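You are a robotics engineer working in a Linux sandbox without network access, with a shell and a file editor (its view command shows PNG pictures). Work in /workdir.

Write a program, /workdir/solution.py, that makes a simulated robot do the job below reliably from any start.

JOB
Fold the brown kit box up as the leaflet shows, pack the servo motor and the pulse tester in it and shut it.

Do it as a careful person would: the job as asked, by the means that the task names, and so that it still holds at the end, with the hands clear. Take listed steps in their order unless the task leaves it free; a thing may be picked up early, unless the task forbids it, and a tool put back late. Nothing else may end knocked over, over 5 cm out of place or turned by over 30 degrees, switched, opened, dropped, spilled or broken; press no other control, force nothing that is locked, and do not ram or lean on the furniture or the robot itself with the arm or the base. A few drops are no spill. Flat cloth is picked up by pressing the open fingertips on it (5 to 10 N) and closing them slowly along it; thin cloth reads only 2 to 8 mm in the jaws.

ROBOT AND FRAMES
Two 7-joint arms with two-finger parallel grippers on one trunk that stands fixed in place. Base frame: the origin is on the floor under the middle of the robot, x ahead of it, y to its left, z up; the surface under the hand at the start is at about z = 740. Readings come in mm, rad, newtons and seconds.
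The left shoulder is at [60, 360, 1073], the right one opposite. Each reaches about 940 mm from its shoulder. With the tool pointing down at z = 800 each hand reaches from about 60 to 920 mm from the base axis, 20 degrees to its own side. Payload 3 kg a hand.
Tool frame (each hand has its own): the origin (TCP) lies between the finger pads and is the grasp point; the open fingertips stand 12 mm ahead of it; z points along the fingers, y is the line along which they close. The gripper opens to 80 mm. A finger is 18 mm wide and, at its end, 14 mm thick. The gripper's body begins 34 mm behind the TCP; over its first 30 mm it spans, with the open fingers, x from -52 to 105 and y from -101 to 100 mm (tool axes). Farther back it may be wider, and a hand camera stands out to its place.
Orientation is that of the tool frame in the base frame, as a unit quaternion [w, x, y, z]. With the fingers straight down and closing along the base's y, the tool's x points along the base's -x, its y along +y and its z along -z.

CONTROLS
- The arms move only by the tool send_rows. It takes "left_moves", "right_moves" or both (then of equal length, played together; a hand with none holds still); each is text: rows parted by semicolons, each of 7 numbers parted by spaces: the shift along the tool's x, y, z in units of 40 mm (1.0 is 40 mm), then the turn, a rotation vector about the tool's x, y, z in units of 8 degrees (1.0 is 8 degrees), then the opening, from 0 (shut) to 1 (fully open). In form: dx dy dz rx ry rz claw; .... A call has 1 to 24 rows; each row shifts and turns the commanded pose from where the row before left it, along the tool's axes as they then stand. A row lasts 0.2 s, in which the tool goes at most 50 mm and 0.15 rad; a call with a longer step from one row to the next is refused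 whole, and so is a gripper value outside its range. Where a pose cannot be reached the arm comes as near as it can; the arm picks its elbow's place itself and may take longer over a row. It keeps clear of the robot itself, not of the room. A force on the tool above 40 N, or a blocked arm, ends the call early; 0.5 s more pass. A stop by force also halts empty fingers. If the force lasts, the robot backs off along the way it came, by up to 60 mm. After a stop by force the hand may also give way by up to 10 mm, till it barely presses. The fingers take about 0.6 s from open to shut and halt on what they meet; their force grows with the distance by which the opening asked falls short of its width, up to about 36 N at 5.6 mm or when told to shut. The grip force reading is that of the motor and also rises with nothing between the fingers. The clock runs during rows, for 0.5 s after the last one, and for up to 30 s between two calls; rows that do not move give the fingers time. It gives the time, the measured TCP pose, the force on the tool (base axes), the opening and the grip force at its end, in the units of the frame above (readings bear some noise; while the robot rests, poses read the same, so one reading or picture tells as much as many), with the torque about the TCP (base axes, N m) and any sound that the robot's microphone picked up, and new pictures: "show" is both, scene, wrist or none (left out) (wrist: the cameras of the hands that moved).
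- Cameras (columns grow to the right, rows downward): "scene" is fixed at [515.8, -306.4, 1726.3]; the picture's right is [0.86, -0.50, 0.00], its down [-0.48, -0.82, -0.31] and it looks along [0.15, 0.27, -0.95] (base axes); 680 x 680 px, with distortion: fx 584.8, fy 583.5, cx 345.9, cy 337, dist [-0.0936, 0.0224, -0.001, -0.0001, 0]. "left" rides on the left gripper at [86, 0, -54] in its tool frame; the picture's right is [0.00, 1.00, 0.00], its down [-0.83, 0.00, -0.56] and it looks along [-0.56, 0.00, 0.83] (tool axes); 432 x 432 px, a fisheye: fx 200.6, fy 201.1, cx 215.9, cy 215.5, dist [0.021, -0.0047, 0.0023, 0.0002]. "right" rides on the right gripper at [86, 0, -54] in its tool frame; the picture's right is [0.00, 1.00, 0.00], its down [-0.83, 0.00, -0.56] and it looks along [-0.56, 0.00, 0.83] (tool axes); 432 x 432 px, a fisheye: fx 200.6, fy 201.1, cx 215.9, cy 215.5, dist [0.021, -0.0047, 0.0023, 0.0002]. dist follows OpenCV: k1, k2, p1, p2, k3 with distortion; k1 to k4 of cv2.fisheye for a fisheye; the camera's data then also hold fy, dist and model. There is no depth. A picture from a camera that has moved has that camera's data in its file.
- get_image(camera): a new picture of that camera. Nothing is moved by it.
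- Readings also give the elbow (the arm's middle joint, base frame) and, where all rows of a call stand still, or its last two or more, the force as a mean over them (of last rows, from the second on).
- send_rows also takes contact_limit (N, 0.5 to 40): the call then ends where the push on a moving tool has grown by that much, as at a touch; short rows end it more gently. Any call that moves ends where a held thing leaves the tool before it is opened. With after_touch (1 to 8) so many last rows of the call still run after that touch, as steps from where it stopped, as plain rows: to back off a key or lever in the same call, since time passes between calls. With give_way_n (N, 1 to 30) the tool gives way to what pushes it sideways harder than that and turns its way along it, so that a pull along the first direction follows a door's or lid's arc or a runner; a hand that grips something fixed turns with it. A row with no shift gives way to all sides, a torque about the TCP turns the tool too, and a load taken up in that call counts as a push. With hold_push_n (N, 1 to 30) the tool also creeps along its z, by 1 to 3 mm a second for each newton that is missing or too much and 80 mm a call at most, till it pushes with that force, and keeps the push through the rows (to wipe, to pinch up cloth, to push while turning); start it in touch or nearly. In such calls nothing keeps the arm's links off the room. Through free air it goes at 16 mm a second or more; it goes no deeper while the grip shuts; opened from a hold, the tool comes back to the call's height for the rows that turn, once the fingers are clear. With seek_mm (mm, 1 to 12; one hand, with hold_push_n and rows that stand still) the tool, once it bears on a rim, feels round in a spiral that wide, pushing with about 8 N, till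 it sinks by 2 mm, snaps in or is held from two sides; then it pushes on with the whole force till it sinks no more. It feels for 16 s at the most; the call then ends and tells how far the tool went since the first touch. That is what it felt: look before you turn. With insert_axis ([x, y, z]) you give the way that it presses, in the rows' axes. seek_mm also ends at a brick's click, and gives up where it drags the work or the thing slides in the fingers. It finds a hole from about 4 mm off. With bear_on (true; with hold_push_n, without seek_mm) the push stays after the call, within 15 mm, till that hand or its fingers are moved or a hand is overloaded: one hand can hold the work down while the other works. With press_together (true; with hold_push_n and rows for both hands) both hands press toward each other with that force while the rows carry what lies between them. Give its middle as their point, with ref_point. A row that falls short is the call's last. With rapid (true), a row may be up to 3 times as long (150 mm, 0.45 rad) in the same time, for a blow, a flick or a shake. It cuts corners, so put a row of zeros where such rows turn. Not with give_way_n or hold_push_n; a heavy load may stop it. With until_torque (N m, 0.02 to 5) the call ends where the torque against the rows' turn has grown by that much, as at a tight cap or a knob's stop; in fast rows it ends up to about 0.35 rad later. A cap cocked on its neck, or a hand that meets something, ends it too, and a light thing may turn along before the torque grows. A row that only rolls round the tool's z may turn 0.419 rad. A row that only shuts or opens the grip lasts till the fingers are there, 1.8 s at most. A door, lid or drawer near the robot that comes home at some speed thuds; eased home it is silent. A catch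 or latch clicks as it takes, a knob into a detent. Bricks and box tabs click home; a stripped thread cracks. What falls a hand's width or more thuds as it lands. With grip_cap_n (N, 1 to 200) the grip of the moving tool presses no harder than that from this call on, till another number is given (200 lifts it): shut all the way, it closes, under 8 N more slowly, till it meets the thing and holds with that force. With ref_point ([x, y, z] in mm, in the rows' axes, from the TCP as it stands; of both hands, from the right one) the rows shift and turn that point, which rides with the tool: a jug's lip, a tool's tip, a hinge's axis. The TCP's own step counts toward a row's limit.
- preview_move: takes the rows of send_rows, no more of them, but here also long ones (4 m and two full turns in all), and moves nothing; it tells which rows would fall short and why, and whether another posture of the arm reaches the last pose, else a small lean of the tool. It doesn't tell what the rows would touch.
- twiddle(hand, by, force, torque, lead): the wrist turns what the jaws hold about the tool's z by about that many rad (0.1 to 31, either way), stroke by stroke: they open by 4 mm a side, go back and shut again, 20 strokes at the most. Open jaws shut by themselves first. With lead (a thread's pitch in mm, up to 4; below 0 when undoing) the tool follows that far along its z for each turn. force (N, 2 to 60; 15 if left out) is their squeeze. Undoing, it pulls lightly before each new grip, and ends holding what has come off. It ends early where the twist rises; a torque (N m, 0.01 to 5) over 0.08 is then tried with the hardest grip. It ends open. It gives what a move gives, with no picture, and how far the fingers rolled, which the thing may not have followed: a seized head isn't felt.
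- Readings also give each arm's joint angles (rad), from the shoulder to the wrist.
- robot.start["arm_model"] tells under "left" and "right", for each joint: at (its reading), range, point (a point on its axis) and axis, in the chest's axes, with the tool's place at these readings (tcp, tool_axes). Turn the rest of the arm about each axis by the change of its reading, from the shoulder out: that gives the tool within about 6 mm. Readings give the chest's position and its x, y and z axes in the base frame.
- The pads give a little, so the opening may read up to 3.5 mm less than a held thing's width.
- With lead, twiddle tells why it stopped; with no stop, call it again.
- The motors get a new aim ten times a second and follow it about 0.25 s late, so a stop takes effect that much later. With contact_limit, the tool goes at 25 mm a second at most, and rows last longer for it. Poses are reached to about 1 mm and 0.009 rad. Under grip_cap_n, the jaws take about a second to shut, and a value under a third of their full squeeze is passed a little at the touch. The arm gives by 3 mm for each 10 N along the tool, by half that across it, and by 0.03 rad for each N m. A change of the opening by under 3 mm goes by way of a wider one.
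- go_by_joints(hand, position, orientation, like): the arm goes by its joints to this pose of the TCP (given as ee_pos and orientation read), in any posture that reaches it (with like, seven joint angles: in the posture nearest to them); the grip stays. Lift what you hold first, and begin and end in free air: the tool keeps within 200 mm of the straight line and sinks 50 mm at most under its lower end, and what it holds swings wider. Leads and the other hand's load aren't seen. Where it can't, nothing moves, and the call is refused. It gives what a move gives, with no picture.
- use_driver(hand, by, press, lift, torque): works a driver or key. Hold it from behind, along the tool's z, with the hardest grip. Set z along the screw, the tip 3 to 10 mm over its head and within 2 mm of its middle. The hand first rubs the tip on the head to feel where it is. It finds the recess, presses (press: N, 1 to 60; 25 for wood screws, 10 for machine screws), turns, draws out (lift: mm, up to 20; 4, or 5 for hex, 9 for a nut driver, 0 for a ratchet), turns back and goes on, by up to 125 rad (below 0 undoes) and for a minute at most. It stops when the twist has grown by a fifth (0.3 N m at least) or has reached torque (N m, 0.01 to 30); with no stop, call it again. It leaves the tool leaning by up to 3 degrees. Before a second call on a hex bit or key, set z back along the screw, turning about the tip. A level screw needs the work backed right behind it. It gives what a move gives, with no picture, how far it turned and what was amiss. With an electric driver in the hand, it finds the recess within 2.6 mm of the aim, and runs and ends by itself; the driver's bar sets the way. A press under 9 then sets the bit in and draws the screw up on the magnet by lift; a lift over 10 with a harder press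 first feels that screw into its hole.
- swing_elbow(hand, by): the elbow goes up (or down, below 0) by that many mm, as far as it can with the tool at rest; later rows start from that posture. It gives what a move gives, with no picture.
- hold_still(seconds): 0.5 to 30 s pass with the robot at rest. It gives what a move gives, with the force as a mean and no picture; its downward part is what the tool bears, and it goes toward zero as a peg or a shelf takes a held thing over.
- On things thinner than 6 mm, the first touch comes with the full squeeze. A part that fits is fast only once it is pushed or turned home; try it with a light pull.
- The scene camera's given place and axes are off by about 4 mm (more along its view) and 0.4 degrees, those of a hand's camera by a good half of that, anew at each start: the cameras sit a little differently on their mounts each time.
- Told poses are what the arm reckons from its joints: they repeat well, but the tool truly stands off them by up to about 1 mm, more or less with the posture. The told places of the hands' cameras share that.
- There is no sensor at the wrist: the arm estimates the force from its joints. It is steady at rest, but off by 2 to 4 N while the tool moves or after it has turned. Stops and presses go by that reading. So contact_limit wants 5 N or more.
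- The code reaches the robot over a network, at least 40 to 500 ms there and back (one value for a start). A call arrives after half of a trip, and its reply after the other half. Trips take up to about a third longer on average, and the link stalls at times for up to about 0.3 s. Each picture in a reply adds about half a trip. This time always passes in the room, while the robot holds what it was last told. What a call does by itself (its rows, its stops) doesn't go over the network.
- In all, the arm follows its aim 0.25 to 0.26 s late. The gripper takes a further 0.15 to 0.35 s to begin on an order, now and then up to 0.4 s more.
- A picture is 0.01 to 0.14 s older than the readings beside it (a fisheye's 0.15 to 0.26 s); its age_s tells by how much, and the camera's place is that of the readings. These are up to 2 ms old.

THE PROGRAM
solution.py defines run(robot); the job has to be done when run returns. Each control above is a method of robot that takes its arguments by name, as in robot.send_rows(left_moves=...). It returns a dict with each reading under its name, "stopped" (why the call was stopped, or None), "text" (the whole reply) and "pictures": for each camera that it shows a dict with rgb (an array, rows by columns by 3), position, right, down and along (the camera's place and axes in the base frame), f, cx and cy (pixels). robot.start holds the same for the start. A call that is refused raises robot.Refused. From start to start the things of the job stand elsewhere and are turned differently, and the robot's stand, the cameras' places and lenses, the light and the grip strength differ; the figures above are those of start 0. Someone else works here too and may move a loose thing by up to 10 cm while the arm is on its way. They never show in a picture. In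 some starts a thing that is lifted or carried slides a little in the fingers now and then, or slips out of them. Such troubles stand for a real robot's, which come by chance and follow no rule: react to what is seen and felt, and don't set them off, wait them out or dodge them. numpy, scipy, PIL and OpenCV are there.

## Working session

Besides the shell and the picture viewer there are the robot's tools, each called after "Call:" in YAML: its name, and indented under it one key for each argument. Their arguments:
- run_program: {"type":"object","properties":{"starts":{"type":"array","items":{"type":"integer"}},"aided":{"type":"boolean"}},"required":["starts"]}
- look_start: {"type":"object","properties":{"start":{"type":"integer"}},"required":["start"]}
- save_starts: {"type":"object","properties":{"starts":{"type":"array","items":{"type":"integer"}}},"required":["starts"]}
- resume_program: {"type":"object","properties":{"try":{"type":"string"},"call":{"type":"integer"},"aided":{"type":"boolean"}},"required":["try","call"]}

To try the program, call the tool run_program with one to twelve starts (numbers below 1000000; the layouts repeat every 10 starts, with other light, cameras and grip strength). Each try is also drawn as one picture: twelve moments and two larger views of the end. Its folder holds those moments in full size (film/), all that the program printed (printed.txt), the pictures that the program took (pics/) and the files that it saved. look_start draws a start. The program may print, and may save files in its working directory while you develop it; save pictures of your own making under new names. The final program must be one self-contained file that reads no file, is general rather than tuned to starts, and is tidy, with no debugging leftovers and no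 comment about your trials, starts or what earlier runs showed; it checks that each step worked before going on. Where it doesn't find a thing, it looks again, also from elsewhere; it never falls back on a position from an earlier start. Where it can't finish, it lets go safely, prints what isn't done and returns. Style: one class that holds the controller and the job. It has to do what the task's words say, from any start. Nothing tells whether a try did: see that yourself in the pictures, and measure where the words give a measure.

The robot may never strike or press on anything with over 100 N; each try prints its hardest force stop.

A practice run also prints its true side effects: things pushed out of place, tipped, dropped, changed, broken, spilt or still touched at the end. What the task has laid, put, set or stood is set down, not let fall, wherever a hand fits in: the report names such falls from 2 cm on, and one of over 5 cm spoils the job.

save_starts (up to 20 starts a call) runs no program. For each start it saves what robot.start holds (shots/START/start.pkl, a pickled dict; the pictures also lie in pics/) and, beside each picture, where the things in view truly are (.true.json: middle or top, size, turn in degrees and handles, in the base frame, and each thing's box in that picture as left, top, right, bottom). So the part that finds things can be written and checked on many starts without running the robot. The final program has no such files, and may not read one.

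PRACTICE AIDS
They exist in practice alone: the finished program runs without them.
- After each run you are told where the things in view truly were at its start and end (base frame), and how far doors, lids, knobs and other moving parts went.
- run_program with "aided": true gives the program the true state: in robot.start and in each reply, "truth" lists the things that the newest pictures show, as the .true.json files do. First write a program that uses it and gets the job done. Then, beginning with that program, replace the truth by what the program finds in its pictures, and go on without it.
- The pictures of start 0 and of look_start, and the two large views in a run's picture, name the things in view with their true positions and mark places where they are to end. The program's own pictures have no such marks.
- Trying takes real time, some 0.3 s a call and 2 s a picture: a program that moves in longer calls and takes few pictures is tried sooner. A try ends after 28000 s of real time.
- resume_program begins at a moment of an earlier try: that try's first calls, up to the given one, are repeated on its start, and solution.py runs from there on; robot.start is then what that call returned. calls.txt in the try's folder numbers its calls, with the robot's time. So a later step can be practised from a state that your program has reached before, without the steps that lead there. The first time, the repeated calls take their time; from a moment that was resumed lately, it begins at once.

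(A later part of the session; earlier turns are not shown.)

```bash
cd /workdir; cat src/look.py src/top.py
```

```text
    # ---- Looking ----

    def survey(self, station):
        self.fly(**{hand: (np.append(spot, TABLE + TIP + OVER_LID), facing(0), 80.)
                    for hand, spot in zip(HANDS, station)})
        self.snap(*HANDS)

    def find_blank(self):
        """Find the table's edge and the blank, whose known outline also shows how the cameras sit."""
        for station in STATIONS:
            self.survey(station)
            overview = self.views
            self.find_edge()
            self.search_box(self.by_edge(170., -110.), 220., 35.)
            if self.fit_box((), (8., 4., 3.)) < 0.45:
                continue
            self.hover(10., 75., -205., HOVER)
            self.views = self.views + overview
            if self.fit_box((), (8., 5., 4., 3., 3.), calibrate=True) > 0.55:
                self.views = overview
                self.find_edge()
                return
        raise RuntimeError('the blank is nowhere to be seen')

    def find_items(self, *names):
        """Survey the table, from other stations too if need be, till these things are seen."""
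        for station in STATIONS:
            self.survey(station)
            names = [name for name in names if not self.see_item(name)]
            self.map_clutter()
            if not names:
                return
        raise RuntimeError('the %s is nowhere to be seen' % names[0])

    def hover(self, u, front, back, height=None):
        """Take pictures from over two spots along the box."""
        self.fly(**{hand: self.nearer(hand, self.at((u, v, height or self.headroom(hand)), facing(SIDEWAYS[hand])))
                    for hand, v in zip(HANDS, (front, back))})
        self.lower_elbows()
        self.snap(*HANDS)

    def read_box(self, expected):
        """Take the box's place, and the folds of these panels, from the newest pictures; True if it shows."""
        place, before = self.box, self.folds
        share, readings = 0., []
        for search in (False, True):
            for folds in [{**before, **expected}] + [before] * bool(expected):
                self.box, self.folds = place, folds
                if search:
                    self.search_box(place, 120., 30.)
                self.fit_box((), (8., 5., 3.))
                self.scan_folds(expected)
                share = self.fit_box(expected, (4., 3.))
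                merit = self.likeness(self.rim_points()) - self.surprise(expected)
                readings.append((merit, share, self.box, self.folds))
            _, share, self.box, self.folds = max(readings, key=lambda reading: reading[0])
            if share > 0.6:
                break
        if share < 0.35:
            self.box, self.folds = place, before
        return share >= 0.35

    def look(self, expected=None):
        """See where the box stands, and how far the panels are folded that should be at these angles."""
        expected = expected or {}
        over = 10. + 35. * ('far side' in expected) - 50. * ('near side' in expected)
        for station in STATIONS:
            self.hover(over, 75., -300. if self.folds['front wall'] > 75 else -205.)
            if self.read_box(expected):
                return
            self.survey(station)
            self.search_box(self.by_edge(170., -110.), 220., 35.)
        raise RuntimeError('the box is nowhere to be seen')

    # ---- The job ----

    def gets_through(self, task, action):
        """Do an action; if it is stopped, say so, let go and return False."""
        try:
            action()
        except Exception as trouble:
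            print('While trying to %s: %s' % (task, trouble))
            self.let_go()
            return False
        return True

    def achieve(self, task, done, action, check):
        """Do an action and check on it, till its result is seen."""
        for _ in range(TRIES):
            if done():
                return
            self.gets_through(task, action)
            if not self.gets_through(task, check):
                check()
        if not done():
            raise RuntimeError('could not ' + task)

    def nearest_first(self):
        return sorted(ITEMS, key=lambda name: np.linalg.norm(self.items[name][:2] - SHOULDER['left']))

    def clear_way(self, goal):
        self.find_items(*ITEMS)
        for name in self.nearest_first():
            self.achieve('set the %s aside' % name, partial(self.is_aside, name, goal),
                         partial(self.set_aside, name, goal), partial(self.find_items, name))

    def shift_box(self, goal):
        """Clear the way and move the box, unless a last look finds that it has been moved."""
        self.clear_way(goal)
        before = self.box.copy()
        if self.folds['front wall'] < 20:
            self.hover(10., FRONT_END + 17, FLAP_END - 17, 70.)
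            if self.read_box({}) and self.stands_at(before, 15., 15., 4.):
                self.slide_blank(goal)
        else:
            self.look()
            if self.stands_at(before, 15., 15., 4.):
                self.drag_tray(goal)

    def hand_over(self):
        """Put what only the right hand reaches near the left one, since the raised lid will be in its way."""
        self.find_items(*ITEMS)
        for name in ITEMS:
            with suppress(RuntimeError):
                self.achieve('hand the %s over' % name, lambda: self.hand_for(name) == 'left',
                             partial(self.set_aside, name, self.lid_place()), partial(self.find_items, name))

    def fold(self, task, action, place, expected, done):
        """Do a step with the box at that place, if one is given, and measure the creases that it moves."""
        attempts = itertools.count()

        def attempt():
            again = next(attempts) > 0
            if place is not None and not self.stands_at(place, 5., 25., 3.):
                self.achieve('bring the box to the edge', partial(self.stands_at, place),
                             partial(self.shift_box, place), self.look)
            elif place is not None and again:
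                self.clear_way(place)
                self.look()
            action()

        self.achieve(task, done, attempt, partial(self.look, expected))

    def raise_lid(self, place):
        self.fold('raise the back wall', self.raise_back, place, LID_UP, lambda: self.slope() > 48)

    def fold_tray(self):
        place = self.tray_place()
        for side in ('far', 'near'):
            self.fold('fold the %s side' % side, partial(self.fold_side, side), place,
                      {side + ' side': 80., side + ' front ear': -10., side + ' back ear': -10.},
                      lambda: self.folds[side + ' side'] > 68)
        for end in ('back', 'front'):
            ears = ['%s %s ear' % (side, end) for side in ('far', 'near')]
            self.fold('fold the %s ears' % end, partial(self.fold_ears, end), place, dict.fromkeys(ears, 85.),
                      lambda: all(self.folds[ear] > EAR_FOLDED for ear in ears))
        self.fold('raise the front wall', self.raise_front, place,
                  {'front wall': 49., 'wall top': 27., 'inner wall': 1.}, lambda: self.folds['front wall'] > 35)
        self.fold('lock the front wall', self.lock_front, None,
                  {'front wall': 90., 'wall top': 79., 'inner wall': 100., 'far side': 89., 'near side': 89.},
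                  lambda: self.folds['front wall'] > 81 and self.clicks >= 2)

    def fold_lid(self):
        place = self.lid_place()
        self.raise_lid(place)
        self.fold('lay the lid down', self.lay_lid_down, place, LID_DOWN, lambda: self.slope() < 15)
        for side in ('far', 'near'):
            self.fold('fold the %s wing' % side, partial(self.fold_wing, side), place, {side + ' wing': 97.},
                      lambda: self.folds[side + ' wing'] > 87)
        self.fold('fold the flap', self.fold_flap, place, {'flap': 49.}, lambda: self.folds['flap'] > 35)
        self.raise_lid(place)

    def fold_box(self):
        self.find_blank()
        self.fold_tray()
        self.hand_over()
        self.fold_lid()

    def pack_box(self):
        self.find_items(*ITEMS)
        for name in self.nearest_first():
            self.achieve('pack the ' + name, partial(self.is_packed, name), partial(self.pack, name),
                         partial(self.look_for, name))

    def shut_box(self):
        def action():
            self.raise_lid(None)
            self.shut_lid()

        self.fold('shut the box', action, None, LID_SHUT, lambda: self.slope() > 173 and self.folds['flap'] > 60)

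    def stow_box(self):
        goal = self.by_edge(108., self.box[1])
        self.achieve('push the box onto the table', partial(self.stands_at, goal, 20., 60., 20.),
                     partial(self.push_onto_table, goal), partial(self.look, LID_SHUT))

    def run(self):
        steps = [('fold the box', self.fold_box), ('pack the ' + ' and the '.join(ITEMS), self.pack_box),
                 ('shut the box', self.shut_box), ('push it onto the table', self.stow_box),
                 ('see that it has stayed shut', self.shut_box), ('move the hands clear', partial(self.park, *HANDS))]
        while steps and self.gets_through(*steps[0]):
            del steps[0]
        left_over = ', '.join(task for task, _ in steps)
        print('Not done: %s.' % left_over if steps else 'The box is folded, packed and shut.')


def run(robot):
    KitBoxJob(robot).run()
```

```bash
cd /workdir; cat tx1.py; echo ------; cat tv6.py; echo -----; cat tv5.py; echo ------; cat off.py; echo -----; cat ti4.py; echo ----; cat dev.py
```

```text
from off import *
np.set_printoptions(precision=2,suppress=True,linewidth=200)
rows=[];seen=set()
for r in sorted(glob.glob('runs/0[34]*_start*'))[::-1]:
    st=r.split('start')[1]
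    fs=sorted(glob.glob(r+'/box_*.pkl'))
    if st in seen or len(fs)<3: continue
    try: j,d=load(fs[1])
    except Exception as e: continue
    if len(j.views)!=2 or j.folds['far side']>20 or 'box' not in d['T']: continue
    seen.add(st); j.box=tbox(d); j.folds=tfolds(d)
    for h,v in zip('lr',j.views):
        rgb=v['lens']['rgb'].astype(float)
        m=np.zeros((432,432),np.uint8)
        for s in j.box_shapes(): cv2.fillPoly(m,[np.int32(j.project(v,np.linspace(s,np.roll(s,-1,0),4,False,axis=1).reshape(-1,3)))],1)
        card=(cv2.erode(m,np.ones((7,7)))>0)&(v['valid']>0)
        mat=j.is_mat(v)&(v['valid']>0)
        P=np.array([(x,y,740.) for x in np.arange(380,500,4) for y in np.arange(-500,200,4)]); px=np.int32(j.project(v,P)); px=px[(px>=0).all(1)&(px<432).all(1)]
        fl=np.zeros((432,432),bool); fl[px[:,1],px[:,0]]=True; fl&=(cv2.dilate(m,np.ones((9,9)))==0)&(v['valid']>0)&(v['light']>0.9)
        f=lambda k:np.array([np.median(v[c][k]) for c in('red','blue','light')])
        rows.append((np.median(rgb[mat][:,1]),st,h,np.median(rgb[mat],0).astype(int),np.median(rgb[card],0).astype(int),f(card),np.median(rgb[fl],0).astype(int),f(fl),np.mean(v['card'][card]).round(2),np.mean(v['card'][fl]).round(2),np.mean(rgb[card][:,0]>250).round(2)))
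rows.sort(key=lambda r:r[0]); print(len(rows))
for r in rows[:6]+rows[6:-14:8]+rows[-14:]: print(*r[1:])
pickle.dump(rows,open('v/rows.pkl','wb'))
print('worst card',[(r[1],r[2],float(r[8])) for r in sorted(rows,key=lambda r:r[8])[:8]])
print('worst floor',[(r[1],r[2],float(r[9])) for r in sorted(rows,key=lambda r:-r[9])[:8]])
------
from off import *
def draw(j,view,col,im,k=2):
    rim=j.rim_points(); _,px,_,_=j.contours(view,j.panels(j.box,j.folds),*rim)
    for p in px: cv2.circle(im,(int(k*p[0]+k/2),int(k*p[1]+k/2)),1,col,-1)
f=sys.argv[1]; j,d=load(f); j.read_box(d['changed']); rim=j.rim_points()
print(j.folds['back wall'],j.folds['lid'],j.likeness(rim))
ims=[cv2.resize(v['lens']['rgb'][:,:,::-1],None,fx=2,fy=2) for v in j.views]
for v,im in zip(j.views,ims): draw(j,v,(0,0,255),im)
for n in d['changed']: j.folds[n]=tfolds(d)[n]
print(j.folds['back wall'],j.folds['lid'],j.likeness(rim))
for v,im in zip(j.views,ims): draw(j,v,(255,255,0),im)
cs=[cv2.cvtColor(cv2.resize(np.uint8(127+127*v['card']),None,fx=2,fy=2),cv2.COLOR_GRAY2BGR) for v in j.views]
cv2.imwrite('v/s.png',np.vstack([np.hstack([i[:700,100:800] for i in ims]),np.hstack([i[:700,100:800] for i in cs])]))
-----
import os; os.environ['OMP_NUM_THREADS']=os.environ['OPENBLAS_NUM_THREADS']='1'
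from off import *
from multiprocessing import Pool
cv2.setNumThreads(1); np.set_printoptions(precision=1,suppress=True)
def exp(d):
    c=d['changed']
    if isinstance(c,dict): return c
    T=tfolds(d); B=d['state']['folds']
    if not c: return {}
    if 'side' in c[0]: return dict(zip(c,(80.,-10.,-10.)))
    if 'ear' in c[0]: return dict.fromkeys(c,85.)
    if c[0]=='front wall': return dict(zip(c,(49.,27.,0.) if B['front wall']<20 else (90.,80.,100.)))
    if len(c)==3: return dict(zip(c,(88.,93.,86.)))
    if c[0]=='back wall': return dict(zip(c,(37.,17.) if B['back wall']>20 else (1.,4.)))
    return {c[0]:97. if 'wing' in c[0] else 50.}
def one(a):
    f,g=a
    j,d=load(f); e=exp(d)
    if g:
        j2,d2=load(g); e=exp(d2); j.folds=tfolds(d); j.box=tbox(d)+(1,1,.4)
    t0=time.process_time(); sh=[]; fb=j.fit_box
    j.fit_box=lambda *a,**k:(sh.append(fb(*a,**k)),sh[-1])[1]
    ok=j.read_box(e); T=tfolds(d); err=j.box-tbox(d)
    bad=np.abs(err*(1,1,2)).max()>2.6 or any(abs(j.folds[n]-T[n])>6 for n in e) or not ok
    return bad,f"{'!!' if bad else '  '}{f[5:15]} {f[-10:-6]}{'F' if g else ' '} {ok} sh{np.round(sh[1::2],2).tolist()} {err} "+' '.join('%s %.0f/%.0f'%(SHORT[n],j.folds[n],T[n]) for n in e)+' %.0fs'%(time.process_time()-t0)
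if __name__=='__main__':
    jobs=[]
    for r in sorted(sum([glob.glob('runs/'+p) for p in sys.argv[2:]],[])):
        fs=sorted(glob.glob(r+'/box_*.pkl'))
        if 's' in sys.argv[1]: jobs+=[(f,None) for f in fs]
        if 'f' in sys.argv[1]: jobs+=[(f,g) for f,g in zip(fs,fs[1:]) if pickle.load(open(g,'rb'))['changed']]
    with Pool(2) as p:
        n=0
        for bad,line in p.imap(one,jobs):
            n+=1
            if bad or 'v' in sys.argv[1]: print(line,flush=True)
        print(n,'cases')
------
import pickle,glob,sys,time,numpy as np,cv2
from kit import *
from dev import SHORT
class R: pass
def load(f,cls=KitBoxJob):
    d=pickle.load(open(f,'rb')); r=R(); r.start=load.start; j=cls(r); j.__dict__.update(d['state']); j.sizes={**{n:ITEMS[n][0] for n in ITEMS},**j.sizes}
    j.views=[j.view(h,p) for h,p in d['pictures'].items()]
    return j,d
load.start=pickle.load(open('/workdir/shots/0/start.pkl','rb'))
def tbox(d): b=d['T']['box']; return np.array(b['centre'][:2]+[b['yaw']%360-180])
def tfolds(d): return {n:d['T'][n]['now'] if n in d['T'] else 0. for n in HINGES}
def titem(d,n): t=d['T'][n]; return np.array(t['centre'][:2]+[t['yaw']],float)
def sheet(tiles,cols,name='s'):
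    tiles=list(tiles)
    while len(tiles)%cols: tiles.append(np.zeros_like(tiles[0]))
    cv2.imwrite(f'/workdir/v/{name}.png',np.vstack([np.hstack(tiles[i:i+cols]) for i in range(0,len(tiles),cols)]))
-----
from off import *
import collections
files=[f for g in sys.argv[1:] for f in sorted(glob.glob(g+'/item_*.pkl'))]
cnt=collections.Counter(); errs=collections.defaultdict(list)
for f in files:
    try: j,d=load(f)
    except Exception as e: print(f,e); continue
    n=d['name']
    if n not in d['T']: continue
    ok=j.see_item(n); t=titem(d,n)
    if n not in d['seen']:
        cnt[n,'unseen',ok]+=1
        if ok: print('unseen but found',f[5:],j.items[n],t)
        continue
    if n[0]=='s': t[:2]+=-5*ray(t[2]+90)*0
    e=j.items[n]-t if ok else np.zeros(3); e[2]=(e[2]+90)%180-90
    bad=not ok or np.linalg.norm(e[:2])>(10 if len(j.views)>1 else 7) or abs(e[2])>15
    cnt[n,len(j.views),'ok' if not bad else 'miss' if not ok else 'off']+=1
    if ok: errs[n,len(j.views)].append(np.abs(e))
    edge=ok and j.sizes[n][2]>30; tilt=d['T'][n]['tilt']
    if bad or edge!=(45<tilt<135): print(f[5:],len(j.views),ok,e.round(1),t,tilt,'EDGE'*edge)
for k in sorted(cnt,key=str): print(k,cnt[k])
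for k in errs: print(k,np.median(errs[k],axis=0).round(1),np.percentile(errs[k],90,axis=0).round(1))
----
import sys, pickle, glob, time, traceback
from kit import *
np.set_printoptions(precision=1,suppress=True,linewidth=220)
SHORT={n:''.join(w[0] for w in n.split()) for n in HINGES}; SHORT.update({'flap':'flap','lid':'lid','far wing':'fwing','near wing':'nwing'})
def myname(n):
    n=n.replace('brown kit box','').strip() or 'box'
    return n.replace('left','far').replace('right','near').replace('lid flap','flap').replace('lid wing','wing')
class Spy:
    def __init__(s,robot,n=0):
        s.r=robot; s.start=robot.start; s.Refused=robot.Refused; s.n=n; s.T={}; s.fresh=set(); s.joints=open('joints.txt','w',buffering=1); s.note(robot.start)
    def note(s,rep):
        s.fresh=set()
        for t in rep.get('truth',[]) or []: s.T[myname(t['name'])]=t; s.fresh.add(myname(t['name']))
    def __getattr__(s,name):
        def call(**k):
            s.n+=1
            rep=getattr(s.r,name)(**k); s.note(rep)
            if name=='get_image': return rep
            fr=[f.name for f in traceback.extract_stack()[:-1] if f.filename.endswith('kit.py') and f.name not in('send','move','go','run','work','achieve','attempt','fold','fold_tray','fold_lid','raise_lid','gets_through','fold_box','pack_box','shut_box','stow_box','action')]
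            o=f"  [{s.n} t={rep['time_s']:.0f}] {'>'.join(fr[-2:])}"
            for h in HANDS:
                if h+'_moves' in k or k.get('hand')==h: o+=f" {h[0]}{np.array(rep[h+'_ee_pos'])} F{np.array(rep[h+'_wrist_force'])} o{rep[h+'_opening']:.0f}"
            s.joints.write(f"{s.n} {'>'.join(fr[-2:])} "+' '.join(f"{h[0]} {np.array(rep[h+'_ee_pos']).round()} E{np.array(rep[h+'_elbow']).round()} q{[round(q,2) for q in rep[h+'_joint angles']]}" for h in HANDS)+'\n')
            if name=='hold_still': o+=f" F{np.array(rep['left_wrist_force'])}"
            if 'grip_cap_n' in k: o+=' cap%.0f'%k['grip_cap_n']
            extra=[l for l in rep['text'].split('\n') if l and not l.startswith(('Held','time_s','left_','right_','chest','left joints','right joints','truth','stops so far'))]
            print(o,' | '.join(extra)[:300])
            return rep
        return call
class Dev(KitBoxJob):
    use_truth=True; skip=0; stop_after=999; scene=()
    def __init__(s,robot,n=0):
        super().__init__(Spy(robot,n)); s.aided='truth' in robot.start; s.top=0; s.depth=0
    def state(s): return {k:pickle.loads(pickle.dumps(getattr(s,k))) for k in('aim','clicks','mounts','mount_weight','edge','box','folds','items','sizes','clutter')}
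    def true_box(s):
        b=s.robot.T['box']; return np.array(b['centre'][:2]+[b['yaw']%360-180])
    def true_folds(s): return {n:s.robot.T[n]['now'] if n in s.robot.T else 0. for n in HINGES}
    def snap(s,*hands):
        super().snap(*hands); s.seen=set(s.robot.fresh); s.shot=s.robot.n
    def dump(s,kind,before,**k):
        pickle.dump(dict(kind=kind,state=before,pictures={HANDS[v['mount'].start//6]:v['lens'] for v in s.views},T=s.robot.T,seen=s.seen,**k),open('%s_%04d_%s.pkl'%(kind,s.shot,k.get('name','x')[:1]),'wb'))
    def read_box(s,changed):
        before=s.state(); t0=time.process_time(); ok=True
        if s.aided and s.use_truth:
            for cam in('scene','left','right'):
                if (set(changed)|{'box'})-s.seen: s.robot.get_image(camera=cam); s.seen|=s.robot.fresh
        s.dump('box',before,changed=changed)
        if s.aided and s.use_truth:
            s.folds=s.true_folds(); s.box=s.true_box()
            share=s.fit_box((),(5.,3.,3.)); d=s.box-s.true_box()
            s.folds=s.true_folds()
            if np.abs(d*(1,1,2.5)).max()>3.5: s.box=s.true_box()
            print('LOOK share %.2f'%share,'err',d,'missing',set(changed)-s.seen)
        else: ok=super().read_box(changed)
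        print('BOX',s.box,' '.join('%s=%.0f'%(SHORT[n],a) for n,a in s.folds.items() if abs(a)>1.5),'cpu %.1f'%(time.process_time()-t0))
        if s.aided and not s.use_truth:
            T=s.true_folds(); print('ERR',s.box-s.true_box(),' '.join('%s:%+.0f%s'%(SHORT[n],a-T[n],'' if n in s.seen else '?') for n,a in s.folds.items() if abs(a-T[n])>3.5),'' if ok else 'NOT SEEN')
        return ok
    def see_item(s,name):
        s.dump('item',s.state(),name=name)
        ok=super().see_item(name); o=f'ITEM {name} {ok} {s.items.get(name)} {"EDGE" if ok and s.sizes[name][2]>30 else ""}'
        if s.aided and name in s.seen:
            t=s.robot.T[name]; tr=np.array(t['centre'][:2]+[t['yaw']],float); o+=f' truth {tr} tilt {t["tilt"]}'
            if s.use_truth and len(s.views)==1 and(not ok or np.linalg.norm(s.items[name][:2]-tr[:2])>4 or abs((s.items[name][2]-tr[2]+90)%180-90)>12):
                s.items[name]=tr; ok=True; o+=' OVERRIDE'
        print(o); return ok
    def gets_through(s,task,action):
        def act():
            try: action()
            except (RuntimeError,s.robot.Refused): raise
            except Exception: print('BUG'); traceback.print_exc(file=sys.stdout); raise
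        return super().gets_through(task,act)
    def find_blank(s):
        if s.skip: return
        super().find_blank(); print('EDGE',s.edge,'BOX',s.box,s.true_box() if s.aided else '')
    def find_items(s,*names):
        if s.depth==0 and s.top<s.skip: return
        super().find_items(*names)
    def achieve(s,task,done,action,check):
        if s.depth==0:
            s.top+=1
            if s.top<s.skip: return
            if s.top>s.stop_after: raise SystemExit
            pickle.dump((s.robot.n,s.state()),open('top_%02d.pkl'%s.top,'wb'))
            print(f'=== step {s.top} at call {s.robot.n}: {task}')
        else: print('==',task)
        s.depth+=1
        try: super().achieve(task,done,action,check)
        finally: s.depth-=1
def play(robot,resume=None,cls=Dev,**k):
    sys.stdout=open('log.txt','w',buffering=1); n=0
    if resume: n,state=pickle.load(open(glob.glob('/workdir/runs/%s*/top_%02d.pkl'%resume)[0],'rb'))
    j=cls(robot,n); j.__dict__.update(k)
    if resume: j.__dict__.update(state); j.skip=k.get('skip',resume[1])
    try: j.run()
    except SystemExit: pass
    except Exception: traceback.print_exc(file=sys.stdout); j.let_go()
    sys.stdout=sys.__stdout__
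```

```bash
cd /workdir; cat src/motion.py; cat src/pack.py
```

```text
    # ---- Moving ----

    def measured(self, hand, opening):
        w, x, y, z = self.reply[hand + '_orientation']
        axes = Rotation.from_quat([x, y, z, w]).as_matrix()
        return np.array(self.reply[hand + '_ee_pos'], float), axes, min(opening, 80.)

    def force(self, hand):
        return np.array(self.reply[hand + '_wrist_force'], float)

    def move(self, step=40., **arguments):
        """Take one or both hands through waypoints; True if a contact_limit ended the move."""
        paths = {hand: arguments.pop(hand) for hand in HANDS if hand in arguments}
        rows = {hand: [self.aim[hand]] for hand in paths}
        for i in range(max(map(len, paths.values()))):
            legs, count = {}, 1
            for hand, path in paths.items():
                (p0, axes0, _), (p1, axes1, opening) = rows[hand][-1], path[min(i, len(path) - 1)]
                spin = Rotation.from_matrix(axes0.T @ axes1).as_rotvec()
                legs[hand] = p0, p1 - p0, axes0, spin, opening
                count = max(count, np.linalg.norm(p1 - p0) / step, np.linalg.norm(spin) / 0.13)
            for t in np.arange(1, np.ceil(count) + 1) / np.ceil(count):
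                for hand, (p0, shift, axes0, spin, opening) in legs.items():
                    rows[hand].append((p0 + t * shift, axes0 @ Rotation.from_rotvec(t * spin).as_matrix(), opening))
        for first in range(1, max(map(len, rows.values())), 24):
            stop = self.send({hand: path[first:first + 24] for hand, path in rows.items()}, arguments)
            if not stop:
                continue
            if 'held thing' in stop and not self.carrying:
                rest = first + int(re.search(r'row (\d+)', stop).group(1))
                return self.move(step, **{hand: path[rest:] or path[-1:] for hand, path in rows.items()}, **arguments)
            if 'contact_limit' in arguments and not re.search('held thing|out of reach', stop):
                return True
            raise RuntimeError(stop)
        return False

    def send(self, rows, options):
        """Play up to 24 rows and return why they were cut short, if they were."""
        moves = {}
        for hand, path in rows.items():
            lines = []
            for (p0, axes0, _), (p1, axes1, opening) in zip([self.aim[hand]] + path, path):
                spin = Rotation.from_matrix(axes0.T @ axes1).as_rotvec(degrees=True)
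                lines.append(' '.join('%.5f' % n for n in (*axes0.T @ (p1 - p0) / 40, *spin / 8, opening / 80)))
            moves[hand + '_moves'] = ';'.join(lines)
        self.reply = self.robot.send_rows(**moves, **options)
        self.aim.update({hand: path[-1] for hand, path in rows.items()})
        self.listen()
        short = re.search('.*out of reach.*', self.reply['text'])
        stop = self.reply['stopped'] or (short and short.group())
        if stop:
            self.aim.update({hand: self.measured(hand, self.aim[hand][2])
                             for hand in (HANDS if self.reply['stopped'] else rows)})
        return stop

    def listen(self):
        self.clicks += ' '.join(re.findall('heard:.*', self.reply['text'])).count('click')

    def take_bearings(self, hand):
        """A stop leaves the commanded pose a little uncertain; a hand at rest in free air shows it."""
        (aimed, aimed_axes, opening), (position, axes, _) = self.aim[hand], self.measured(hand, 0.)
        spin = Rotation.from_matrix(aimed_axes.T @ axes).as_rotvec()
        share = 1. if np.linalg.norm(position - aimed) > 2 or np.linalg.norm(spin) > 0.02 else 0.2
        axes = aimed_axes @ Rotation.from_rotvec(share * spin).as_matrix()
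        self.aim[hand] = aimed + share * (position - aimed), axes, opening

    def go(self, hand, *path, **options):
        return self.move(**{hand: list(path)}, **options)

    def grip(self, hand, opening, **options):
        """Set the fingers where the hand stands and return the opening that they come to."""
        self.go(hand, *[self.aim[hand][:2] + (opening,)] * 3, **options)
        return self.reply[hand + '_opening']

    def point(self, spot, place=None):
        """Base-frame position of a spot given in the axes of a place (the box's if left out)."""
        x, y, yaw = self.box if place is None else place
        return np.asarray(spot, float) @ turn(Z, yaw).T + (x, y, TABLE)

    def local(self, position, place=None):
        x, y, yaw = self.box if place is None else place
        return (np.array([position[0] - x, position[1] - y, 0.]) @ turn(Z, yaw))[:2]

    def at(self, spot, axes, opening=80., part=(0., 0., TIP), place=None):
        """Waypoint that puts a part of the tool on a spot; spot and axes are in box axes."""
        axes = turn(Z, (self.box if place is None else place)[2]) @ axes
        return self.point(spot, place) - axes @ part, axes, opening

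    def shifted(self, waypoint, u=0., v=0., up=0.):
        return (waypoint[0] + turn(Z, self.box[2]) @ (u, v, up),) + waypoint[1:]

    @staticmethod
    def over(waypoint, height):
        x, y, z = waypoint[0]
        return (np.array([x, y, max(z, TABLE + TIP + height)]),) + waypoint[1:]

    @staticmethod
    def nearer(hand, waypoint):
        """The waypoint, drawn toward the shoulder if it lies out of reach."""
        outward = waypoint[0][:2] - SHOULDER[hand]
        return (waypoint[0] - np.append(outward, 0.) * max(0., 1 - REACH / np.linalg.norm(outward)),) + waypoint[1:]

    def fly(self, **goals):
        """Go over everything to each goal; a wide turn goes by way of the middle of the wrist's range."""
        self.rise()
        paths = {}
        for hand, goal in goals.items():
            start, end = self.aim[hand], self.over(goal, self.headroom(hand))
            wide = np.trace(start[1].T @ end[1]) < 0.6
            middle = ((start[0] + end[0]) / 2, facing(SIDEWAYS[hand]), goal[2]) if wide else start
            paths[hand] = [middle, end, goal]
        self.move(**paths)

    def approach(self, **goals):
        """Come down from above: briskly to a little over each goal, then slowly onto it."""
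        self.move(**{hand: [self.over(w, self.headroom(hand)), self.shifted(w, up=45)] for hand, w in goals.items()})
        self.move(10., **{hand: [w] for hand, w in goals.items()})

    def slope(self):
        """The lid's angle from lying open on the table."""
        return self.folds['back wall'] + self.folds['lid']

    def headroom(self, hand):
        """The height at which a hand's fingertips pass over the box."""
        return OVER_LID if (25 if hand == 'right' else 95) < self.slope() < 165 else HOVER

    def rise(self, hands=HANDS):
        """Lift the hands straight up, gently while they may still touch something."""
        paths = {hand: [self.shifted(self.aim[hand], up=8), self.over(self.aim[hand], self.headroom(hand))]
                 for hand in hands if self.aim[hand][0][2] < TABLE + self.headroom(hand)}
        if paths:
            self.move(30., **paths)

    def park(self, *hands):
        for hand in hands:
            spot = np.array([480., 1.1 * SHOULDER[hand][1], TABLE + TIP + OVER_LID])
            if np.linalg.norm(self.aim[hand][0] - spot) > 20:
                self.fly(**{hand: (spot, facing(SIDEWAYS[hand]), 80.)})

    def lower_elbows(self):
        """With the elbows out to the sides the wrists have room to lean and turn."""
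        for hand in HANDS:
            for _ in range(TRIES):
                height = self.reply[hand + '_elbow'][2]
                if height > 1230:
                    self.reply = self.robot.swing_elbow(hand=hand, by=float(1170 - height))
                joints = self.reply[hand + '_joint angles']
                if joints[2] > 0:  # the elbow went down on the outer side
                    break
                self.reply = self.robot.go_by_joints(
                    hand=hand, position=self.reply[hand + '_ee_pos'], orientation=self.reply[hand + '_orientation'],
                    like=ELBOW_OUT + [joints[6]])

    @staticmethod
    def sunk(hand, waypoint, depth):
        """Aim deeper, and a little inward, since a pressing arm gives way outward."""
        outward = waypoint[0][:2] - SHOULDER[hand]
        return (waypoint[0] - depth * np.append(0.3 * outward / np.linalg.norm(outward), 1.),) + waypoint[1:]

    def bear(self, hand, newtons):
        """Trim a pressing hand's depth till it presses with that force."""
        for _ in range(4):
            force = self.force(hand)[2]
            if abs(force - newtons) < 3.5:
                return
            give = np.clip((self.reply[hand + '_ee_pos'][2] - self.aim[hand][0][2]) / max(force, 1.), 0.25, 0.5)
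            self.go(hand, self.sunk(hand, self.aim[hand], np.clip((newtons - force) * give, -5., 6.)), step=3.)
        if self.force(hand)[2] < newtons / 2:
            raise RuntimeError('the %s hand finds nothing to press on' % hand)

    def press(self, hand, waypoint, newtons):
        self.approach(**{hand: self.shifted(waypoint, up=6)})
        self.go(hand, self.sunk(hand, waypoint, 4.), step=4.)
        self.bear(hand, newtons)

    def ease(self, hand, waypoint):
        """Take a short step and, if the card wedges, give it time to slip free."""
        self.go(hand, waypoint, step=3.)
        for _ in range(6):
            if np.linalg.norm(self.force(hand)) < 9:
                return
            self.reply = self.robot.hold_still(seconds=1.5)
            self.listen()

    def let_go(self):
        """After a stop: set down what is carried, open the fingers and lift the hands, the pressing one last."""
        hand, self.carrying = self.carrying, None
        if hand and self.reply[hand + '_opening'] > 10:
            position, axes, opening = self.aim[hand]
            with suppress(RuntimeError, self.robot.Refused):
                self.go(hand, (np.append(position[:2], TABLE + TIP + 5), axes, opening), contact_limit=7.)
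        for hand in sorted(HANDS, key=lambda hand: self.force(hand)[2]):
            opening = self.reply[hand + '_opening']
            if opening < 70:
                with suppress(RuntimeError, self.robot.Refused):
                    self.grip(hand, np.clip(opening + 16, 45., 80.), grip_cap_n=200.)
            with suppress(RuntimeError, self.robot.Refused):
                self.rise([hand])

    # ---- Packing ----

    def hand_for(self, name):
        left, right = (np.linalg.norm(self.items[name][:2] - SHOULDER[hand]) for hand in HANDS)
        return 'left' if left < max(REACH, right + 30) else 'right'

    def reaches(self, hand, spots, margin=0.):
        """Whether the upright hand can work at these spots on the table."""
        depth = (spots - self.edge[:2]) @ ray(self.edge[2])
        return (np.linalg.norm(spots - SHOULDER[hand], axis=-1) < REACH - margin) & (depth < DEPTH - margin)

    def room_around(self, name):
        """Map of the room for a fingertip; a wall takes more of it, since the fingers thicken upward."""
        occupied = self.clutter.copy()
        occupied[:int((self.edge[0] + 20 - MAP_CORNER[0]) / CELL)] = 0  # off the table
        occupied |= self.paint(self.item_shapes(but=name))
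        return np.minimum(self.room(occupied), self.room(self.paint(self.walls())) - 8)

    def grasp_for(self, hand, name):
        """A grasp across a thing, or along it if the hand has no room; None if neither has."""
        room, headroom = self.room_around(name), self.room(self.paint(self.walls(WALL + 10)))
        palm = list(itertools.product((-105., -25., 52.), (-101., -50., 0., 50., 101.), [0.]))
        (x, y, yaw), easiest, grasps = self.items[name], 0.8 * SIDEWAYS[hand], []
        for offset, quarter in itertools.product((0., -6., 6.), (0, 1)):
            place = x, y, easiest + (yaw + 90 * quarter - easiest + 90) % 180 - 90
            opening = min(self.extent(name)[1 - quarter] + 24, 80.)
            fingers = [(offset + u, side * (opening / 2 + v), 0.)
                       for u, v, side in itertools.product((-9, 9), (0, 8, 16), (-1, 1))]
            clearance = min(*self.lookup(room, self.point(fingers, place)),
                            *self.lookup(headroom, self.point(palm, place)), 8.)
            grasps.append((clearance - abs(offset) / 4, self.at((offset, 0., 8.), facing(0), opening, place=place)))
        clearance, grasp = max(grasps, key=lambda pair: pair[0])
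        return grasp if clearance > 2 else None

    def locate(self, name):
        """Measure a thing from straight above, where no wall hides it; gives the hand that did."""
        for _ in range(TRIES):
            hand, before = self.hand_for(name), self.items[name][:2]
            self.park(HANDS[hand == 'left'])
            axes = facing(SIDEWAYS[hand] * 5 / 3)
            viewpoint = self.at((0., 0., HOVER), axes, part=(LENS, 0., TIP), place=(*before, 0.))
            self.fly(**{hand: self.nearer(hand, viewpoint)})
            self.snap(hand)
            if not self.see_item(name):
                self.find_items(name)
            elif np.linalg.norm(self.items[name][:2] - before) < 25:
                return hand
        raise RuntimeError('the %s cannot be made out' % name)

    def take_hold(self, hand, name, waypoint, newtons):
        """Feel down to a thing and grip it. If the hand is stopped short, the thing may be lodged on a wall."""
        self.go(hand, self.shifted(waypoint, up=70))
        if self.go(hand, waypoint, step=5., contact_limit=8.):
            self.go(hand, self.over(self.aim[hand], WALL + 4), step=10.)
        if self.grip(hand, 0., grip_cap_n=newtons) < 12:
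            raise RuntimeError('the %s is not between the fingers' % name)
        self.carrying = hand

    def release(self, hand):
        self.carrying = None
        self.grip(hand, min(80., self.reply[hand + '_opening'] + 16), grip_cap_n=200.)

    def draw_near(self, hand, name):
        """Reach for a far thing with leaning fingers and drag it toward the shoulder."""
        spot = self.items[name][:2]
        distance = np.linalg.norm(spot - SHOULDER[hand])
        bearing = np.degrees(np.arctan2(*(spot - SHOULDER[hand])[::-1]))
        corners = self.item_shape(name)[:, :2]
        headings = np.linspace(max(bearing - 25, -40.), bearing + 25, 11)
        heading = min(headings, key=lambda angle: np.ptp(corners @ ray(angle + 90)))
        axes = turn(Z, heading) @ turn(Y, -27) @ facing(180)
        grasp = spot - max(distance - 860, 2.) * ray(heading)

        def fingers(back, height, opening):
            return self.at((*grasp - back * ray(bearing), height), axes, opening, place=np.zeros(3))

        self.fly(**{hand: fingers(60., 100., 80.)})
        self.take_hold(hand, name, fingers(0., 11., 80.), 12.)
        back = max(distance - REACH + 22, 30.)
        self.go(hand, fingers(back, 12., 0.), step=20.)
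        self.release(hand)
        self.grip(hand, 80.)
        self.items[name][:2] -= back * ray(bearing)

    def coax_out(self, hand, name):
        """Lay the shut fingers on a thing that leaves them no room, and draw it into the open."""
        spot, room = self.items[name][:2], self.room_around(name)
        ways = [np.outer((12., 24., 36.), ray(angle)) for angle in range(0, 360, 30)]
        way = max(ways, key=lambda way: self.lookup(room, spot + way).sum())
        above, onto = (self.at((*spot, height), facing(SIDEWAYS[hand]), 0., place=np.zeros(3)) for height in (75., 9.))
        self.go(hand, self.over(above, HOVER), above)
        if self.go(hand, onto, step=4., contact_limit=5.):
            self.bear(hand, 6.)
            position, axes, _ = self.aim[hand]
            self.go(hand, (position + np.append(way[-1], 0.), axes, 0.), step=6.)
            self.items[name][:2] += way[-1]

    def pick_up(self, name):
        """Take hold of a thing, first moving it to where that can be done; gives the hand that has it."""
        for _ in range(TRIES):
            hand = self.locate(name)
            grasp = self.grasp_for(hand, name)
            if not self.reaches(hand, self.items[name][:2]):
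                self.draw_near(hand, name)
            elif grasp is None:
                self.coax_out(hand, name)
            else:
                self.go(hand, self.over(grasp, HOVER))
                self.take_hold(hand, name, grasp, 20.)
                return hand
        raise RuntimeError('the %s cannot be reached' % name)

    def set_down(self, hand, name, goal):
        """Carry a thing low, rising only where it has to pass a wall, and set it down."""
        start, room, path = self.aim[hand], self.room(self.paint(self.walls())), []
        spin = Rotation.from_matrix(start[1].T @ goal[1]).as_rotvec()
        for t in np.linspace(0., 1., int(np.linalg.norm(goal[0] - start[0]) / 30) + 2):
            position = start[0] + t * (goal[0] - start[0])
            axes = start[1] @ Rotation.from_rotvec(min(1.6 * t, 1.) * spin).as_matrix()
            height = np.interp(self.lookup(room, position), [85., 130.], [72., 40.])
            path.append(self.over((position, axes, 0.), height))
        self.go(hand, *path, self.shifted(goal, up=24), step=32.)
        self.go(hand, goal, step=5., contact_limit=7.)
        self.release(hand)
        self.items[name][:2] = goal[0][:2]

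    def way(self, goal):
        """Shapes that the box and the hands pass over till the box is finished."""
        def strip(place, u, v_from, v_to):
            return self.point([(a, b, 0.) for a in (-u, u) for b in (v_from, v_to)], place)

        tray, lid = self.tray_place(), self.lid_place()
        shapes = [np.vstack(pair) for pair in zip(self.box_shapes(), self.box_shapes(goal))]
        shapes += [strip(lid, 90., FLAP_END, 112.), strip(lid, 200., -318., -198.)]
        if self.folds['front wall'] < 20:
            fingers = [strip(place, 25., FLAP_END - 28, FRONT_END + 28) for place in (self.box, goal)]
            shapes += [np.vstack(fingers), strip(tray, 215., -118., 2.), strip(tray, 120., -198., 198.)]
        return shapes

    def is_aside(self, name, goal):
        outline = self.paint([self.item_shape(name)]) > 0
        return self.is_packed(name) or self.room(self.paint(self.way(goal)))[outline].min() > 3

    def free_spot(self, hand, name, goal):
        spots = MAP_CORNER + CELL * np.dstack(np.indices(MAP_CELLS))
        room = self.room(self.paint(self.way(goal) + self.item_shapes(but=name)) | self.clutter)
        merit = np.minimum(room, 68.) - np.linalg.norm(spots - self.items[name][:2], axis=2) / 30
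        merit += 12. * self.reaches('left', spots, 12.)
        merit[~self.reaches(hand, spots, 12.) | (room < 44)] = -np.inf
        if not np.isfinite(merit.max()):
            raise RuntimeError('there is no room for the ' + name)
        return spots.reshape(-1, 2)[merit.argmax()]

    def set_aside(self, name, goal):
        hand = self.pick_up(name)
        position = np.append(self.free_spot(hand, name, goal), TABLE + TIP + 7)
        self.set_down(hand, name, (position, self.aim[hand][1], 0.))

    def is_packed(self, name):
        """Whether a thing lies in the box, clear of where the wings and the flap come down."""
        u, v = np.transpose([self.local(corner) for corner in self.item_shape(name)])
        return self.folds['front wall'] > 75 and max(np.abs(u)) < 72 and -84 < min(v) and max(v) < 71

    def pack(self, name):
        taken = [self.local(self.items[other]) for other in ITEMS if other != name and self.is_packed(other)]
        spots = [np.array([u, v]) for u in (0., -28., 28.) for v in (28., -38.)]
        spot = max(spots, key=lambda spot: min([62.] + [np.linalg.norm(spot - other) for other in taken]))
        hand = self.pick_up(name)
        self.set_down(hand, name, self.at((*spot, CARD + 5), facing(SIDEWAYS[hand]), 0.))

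    def look_for(self, name):
        self.look(LID_UP)
        self.locate(name)
```

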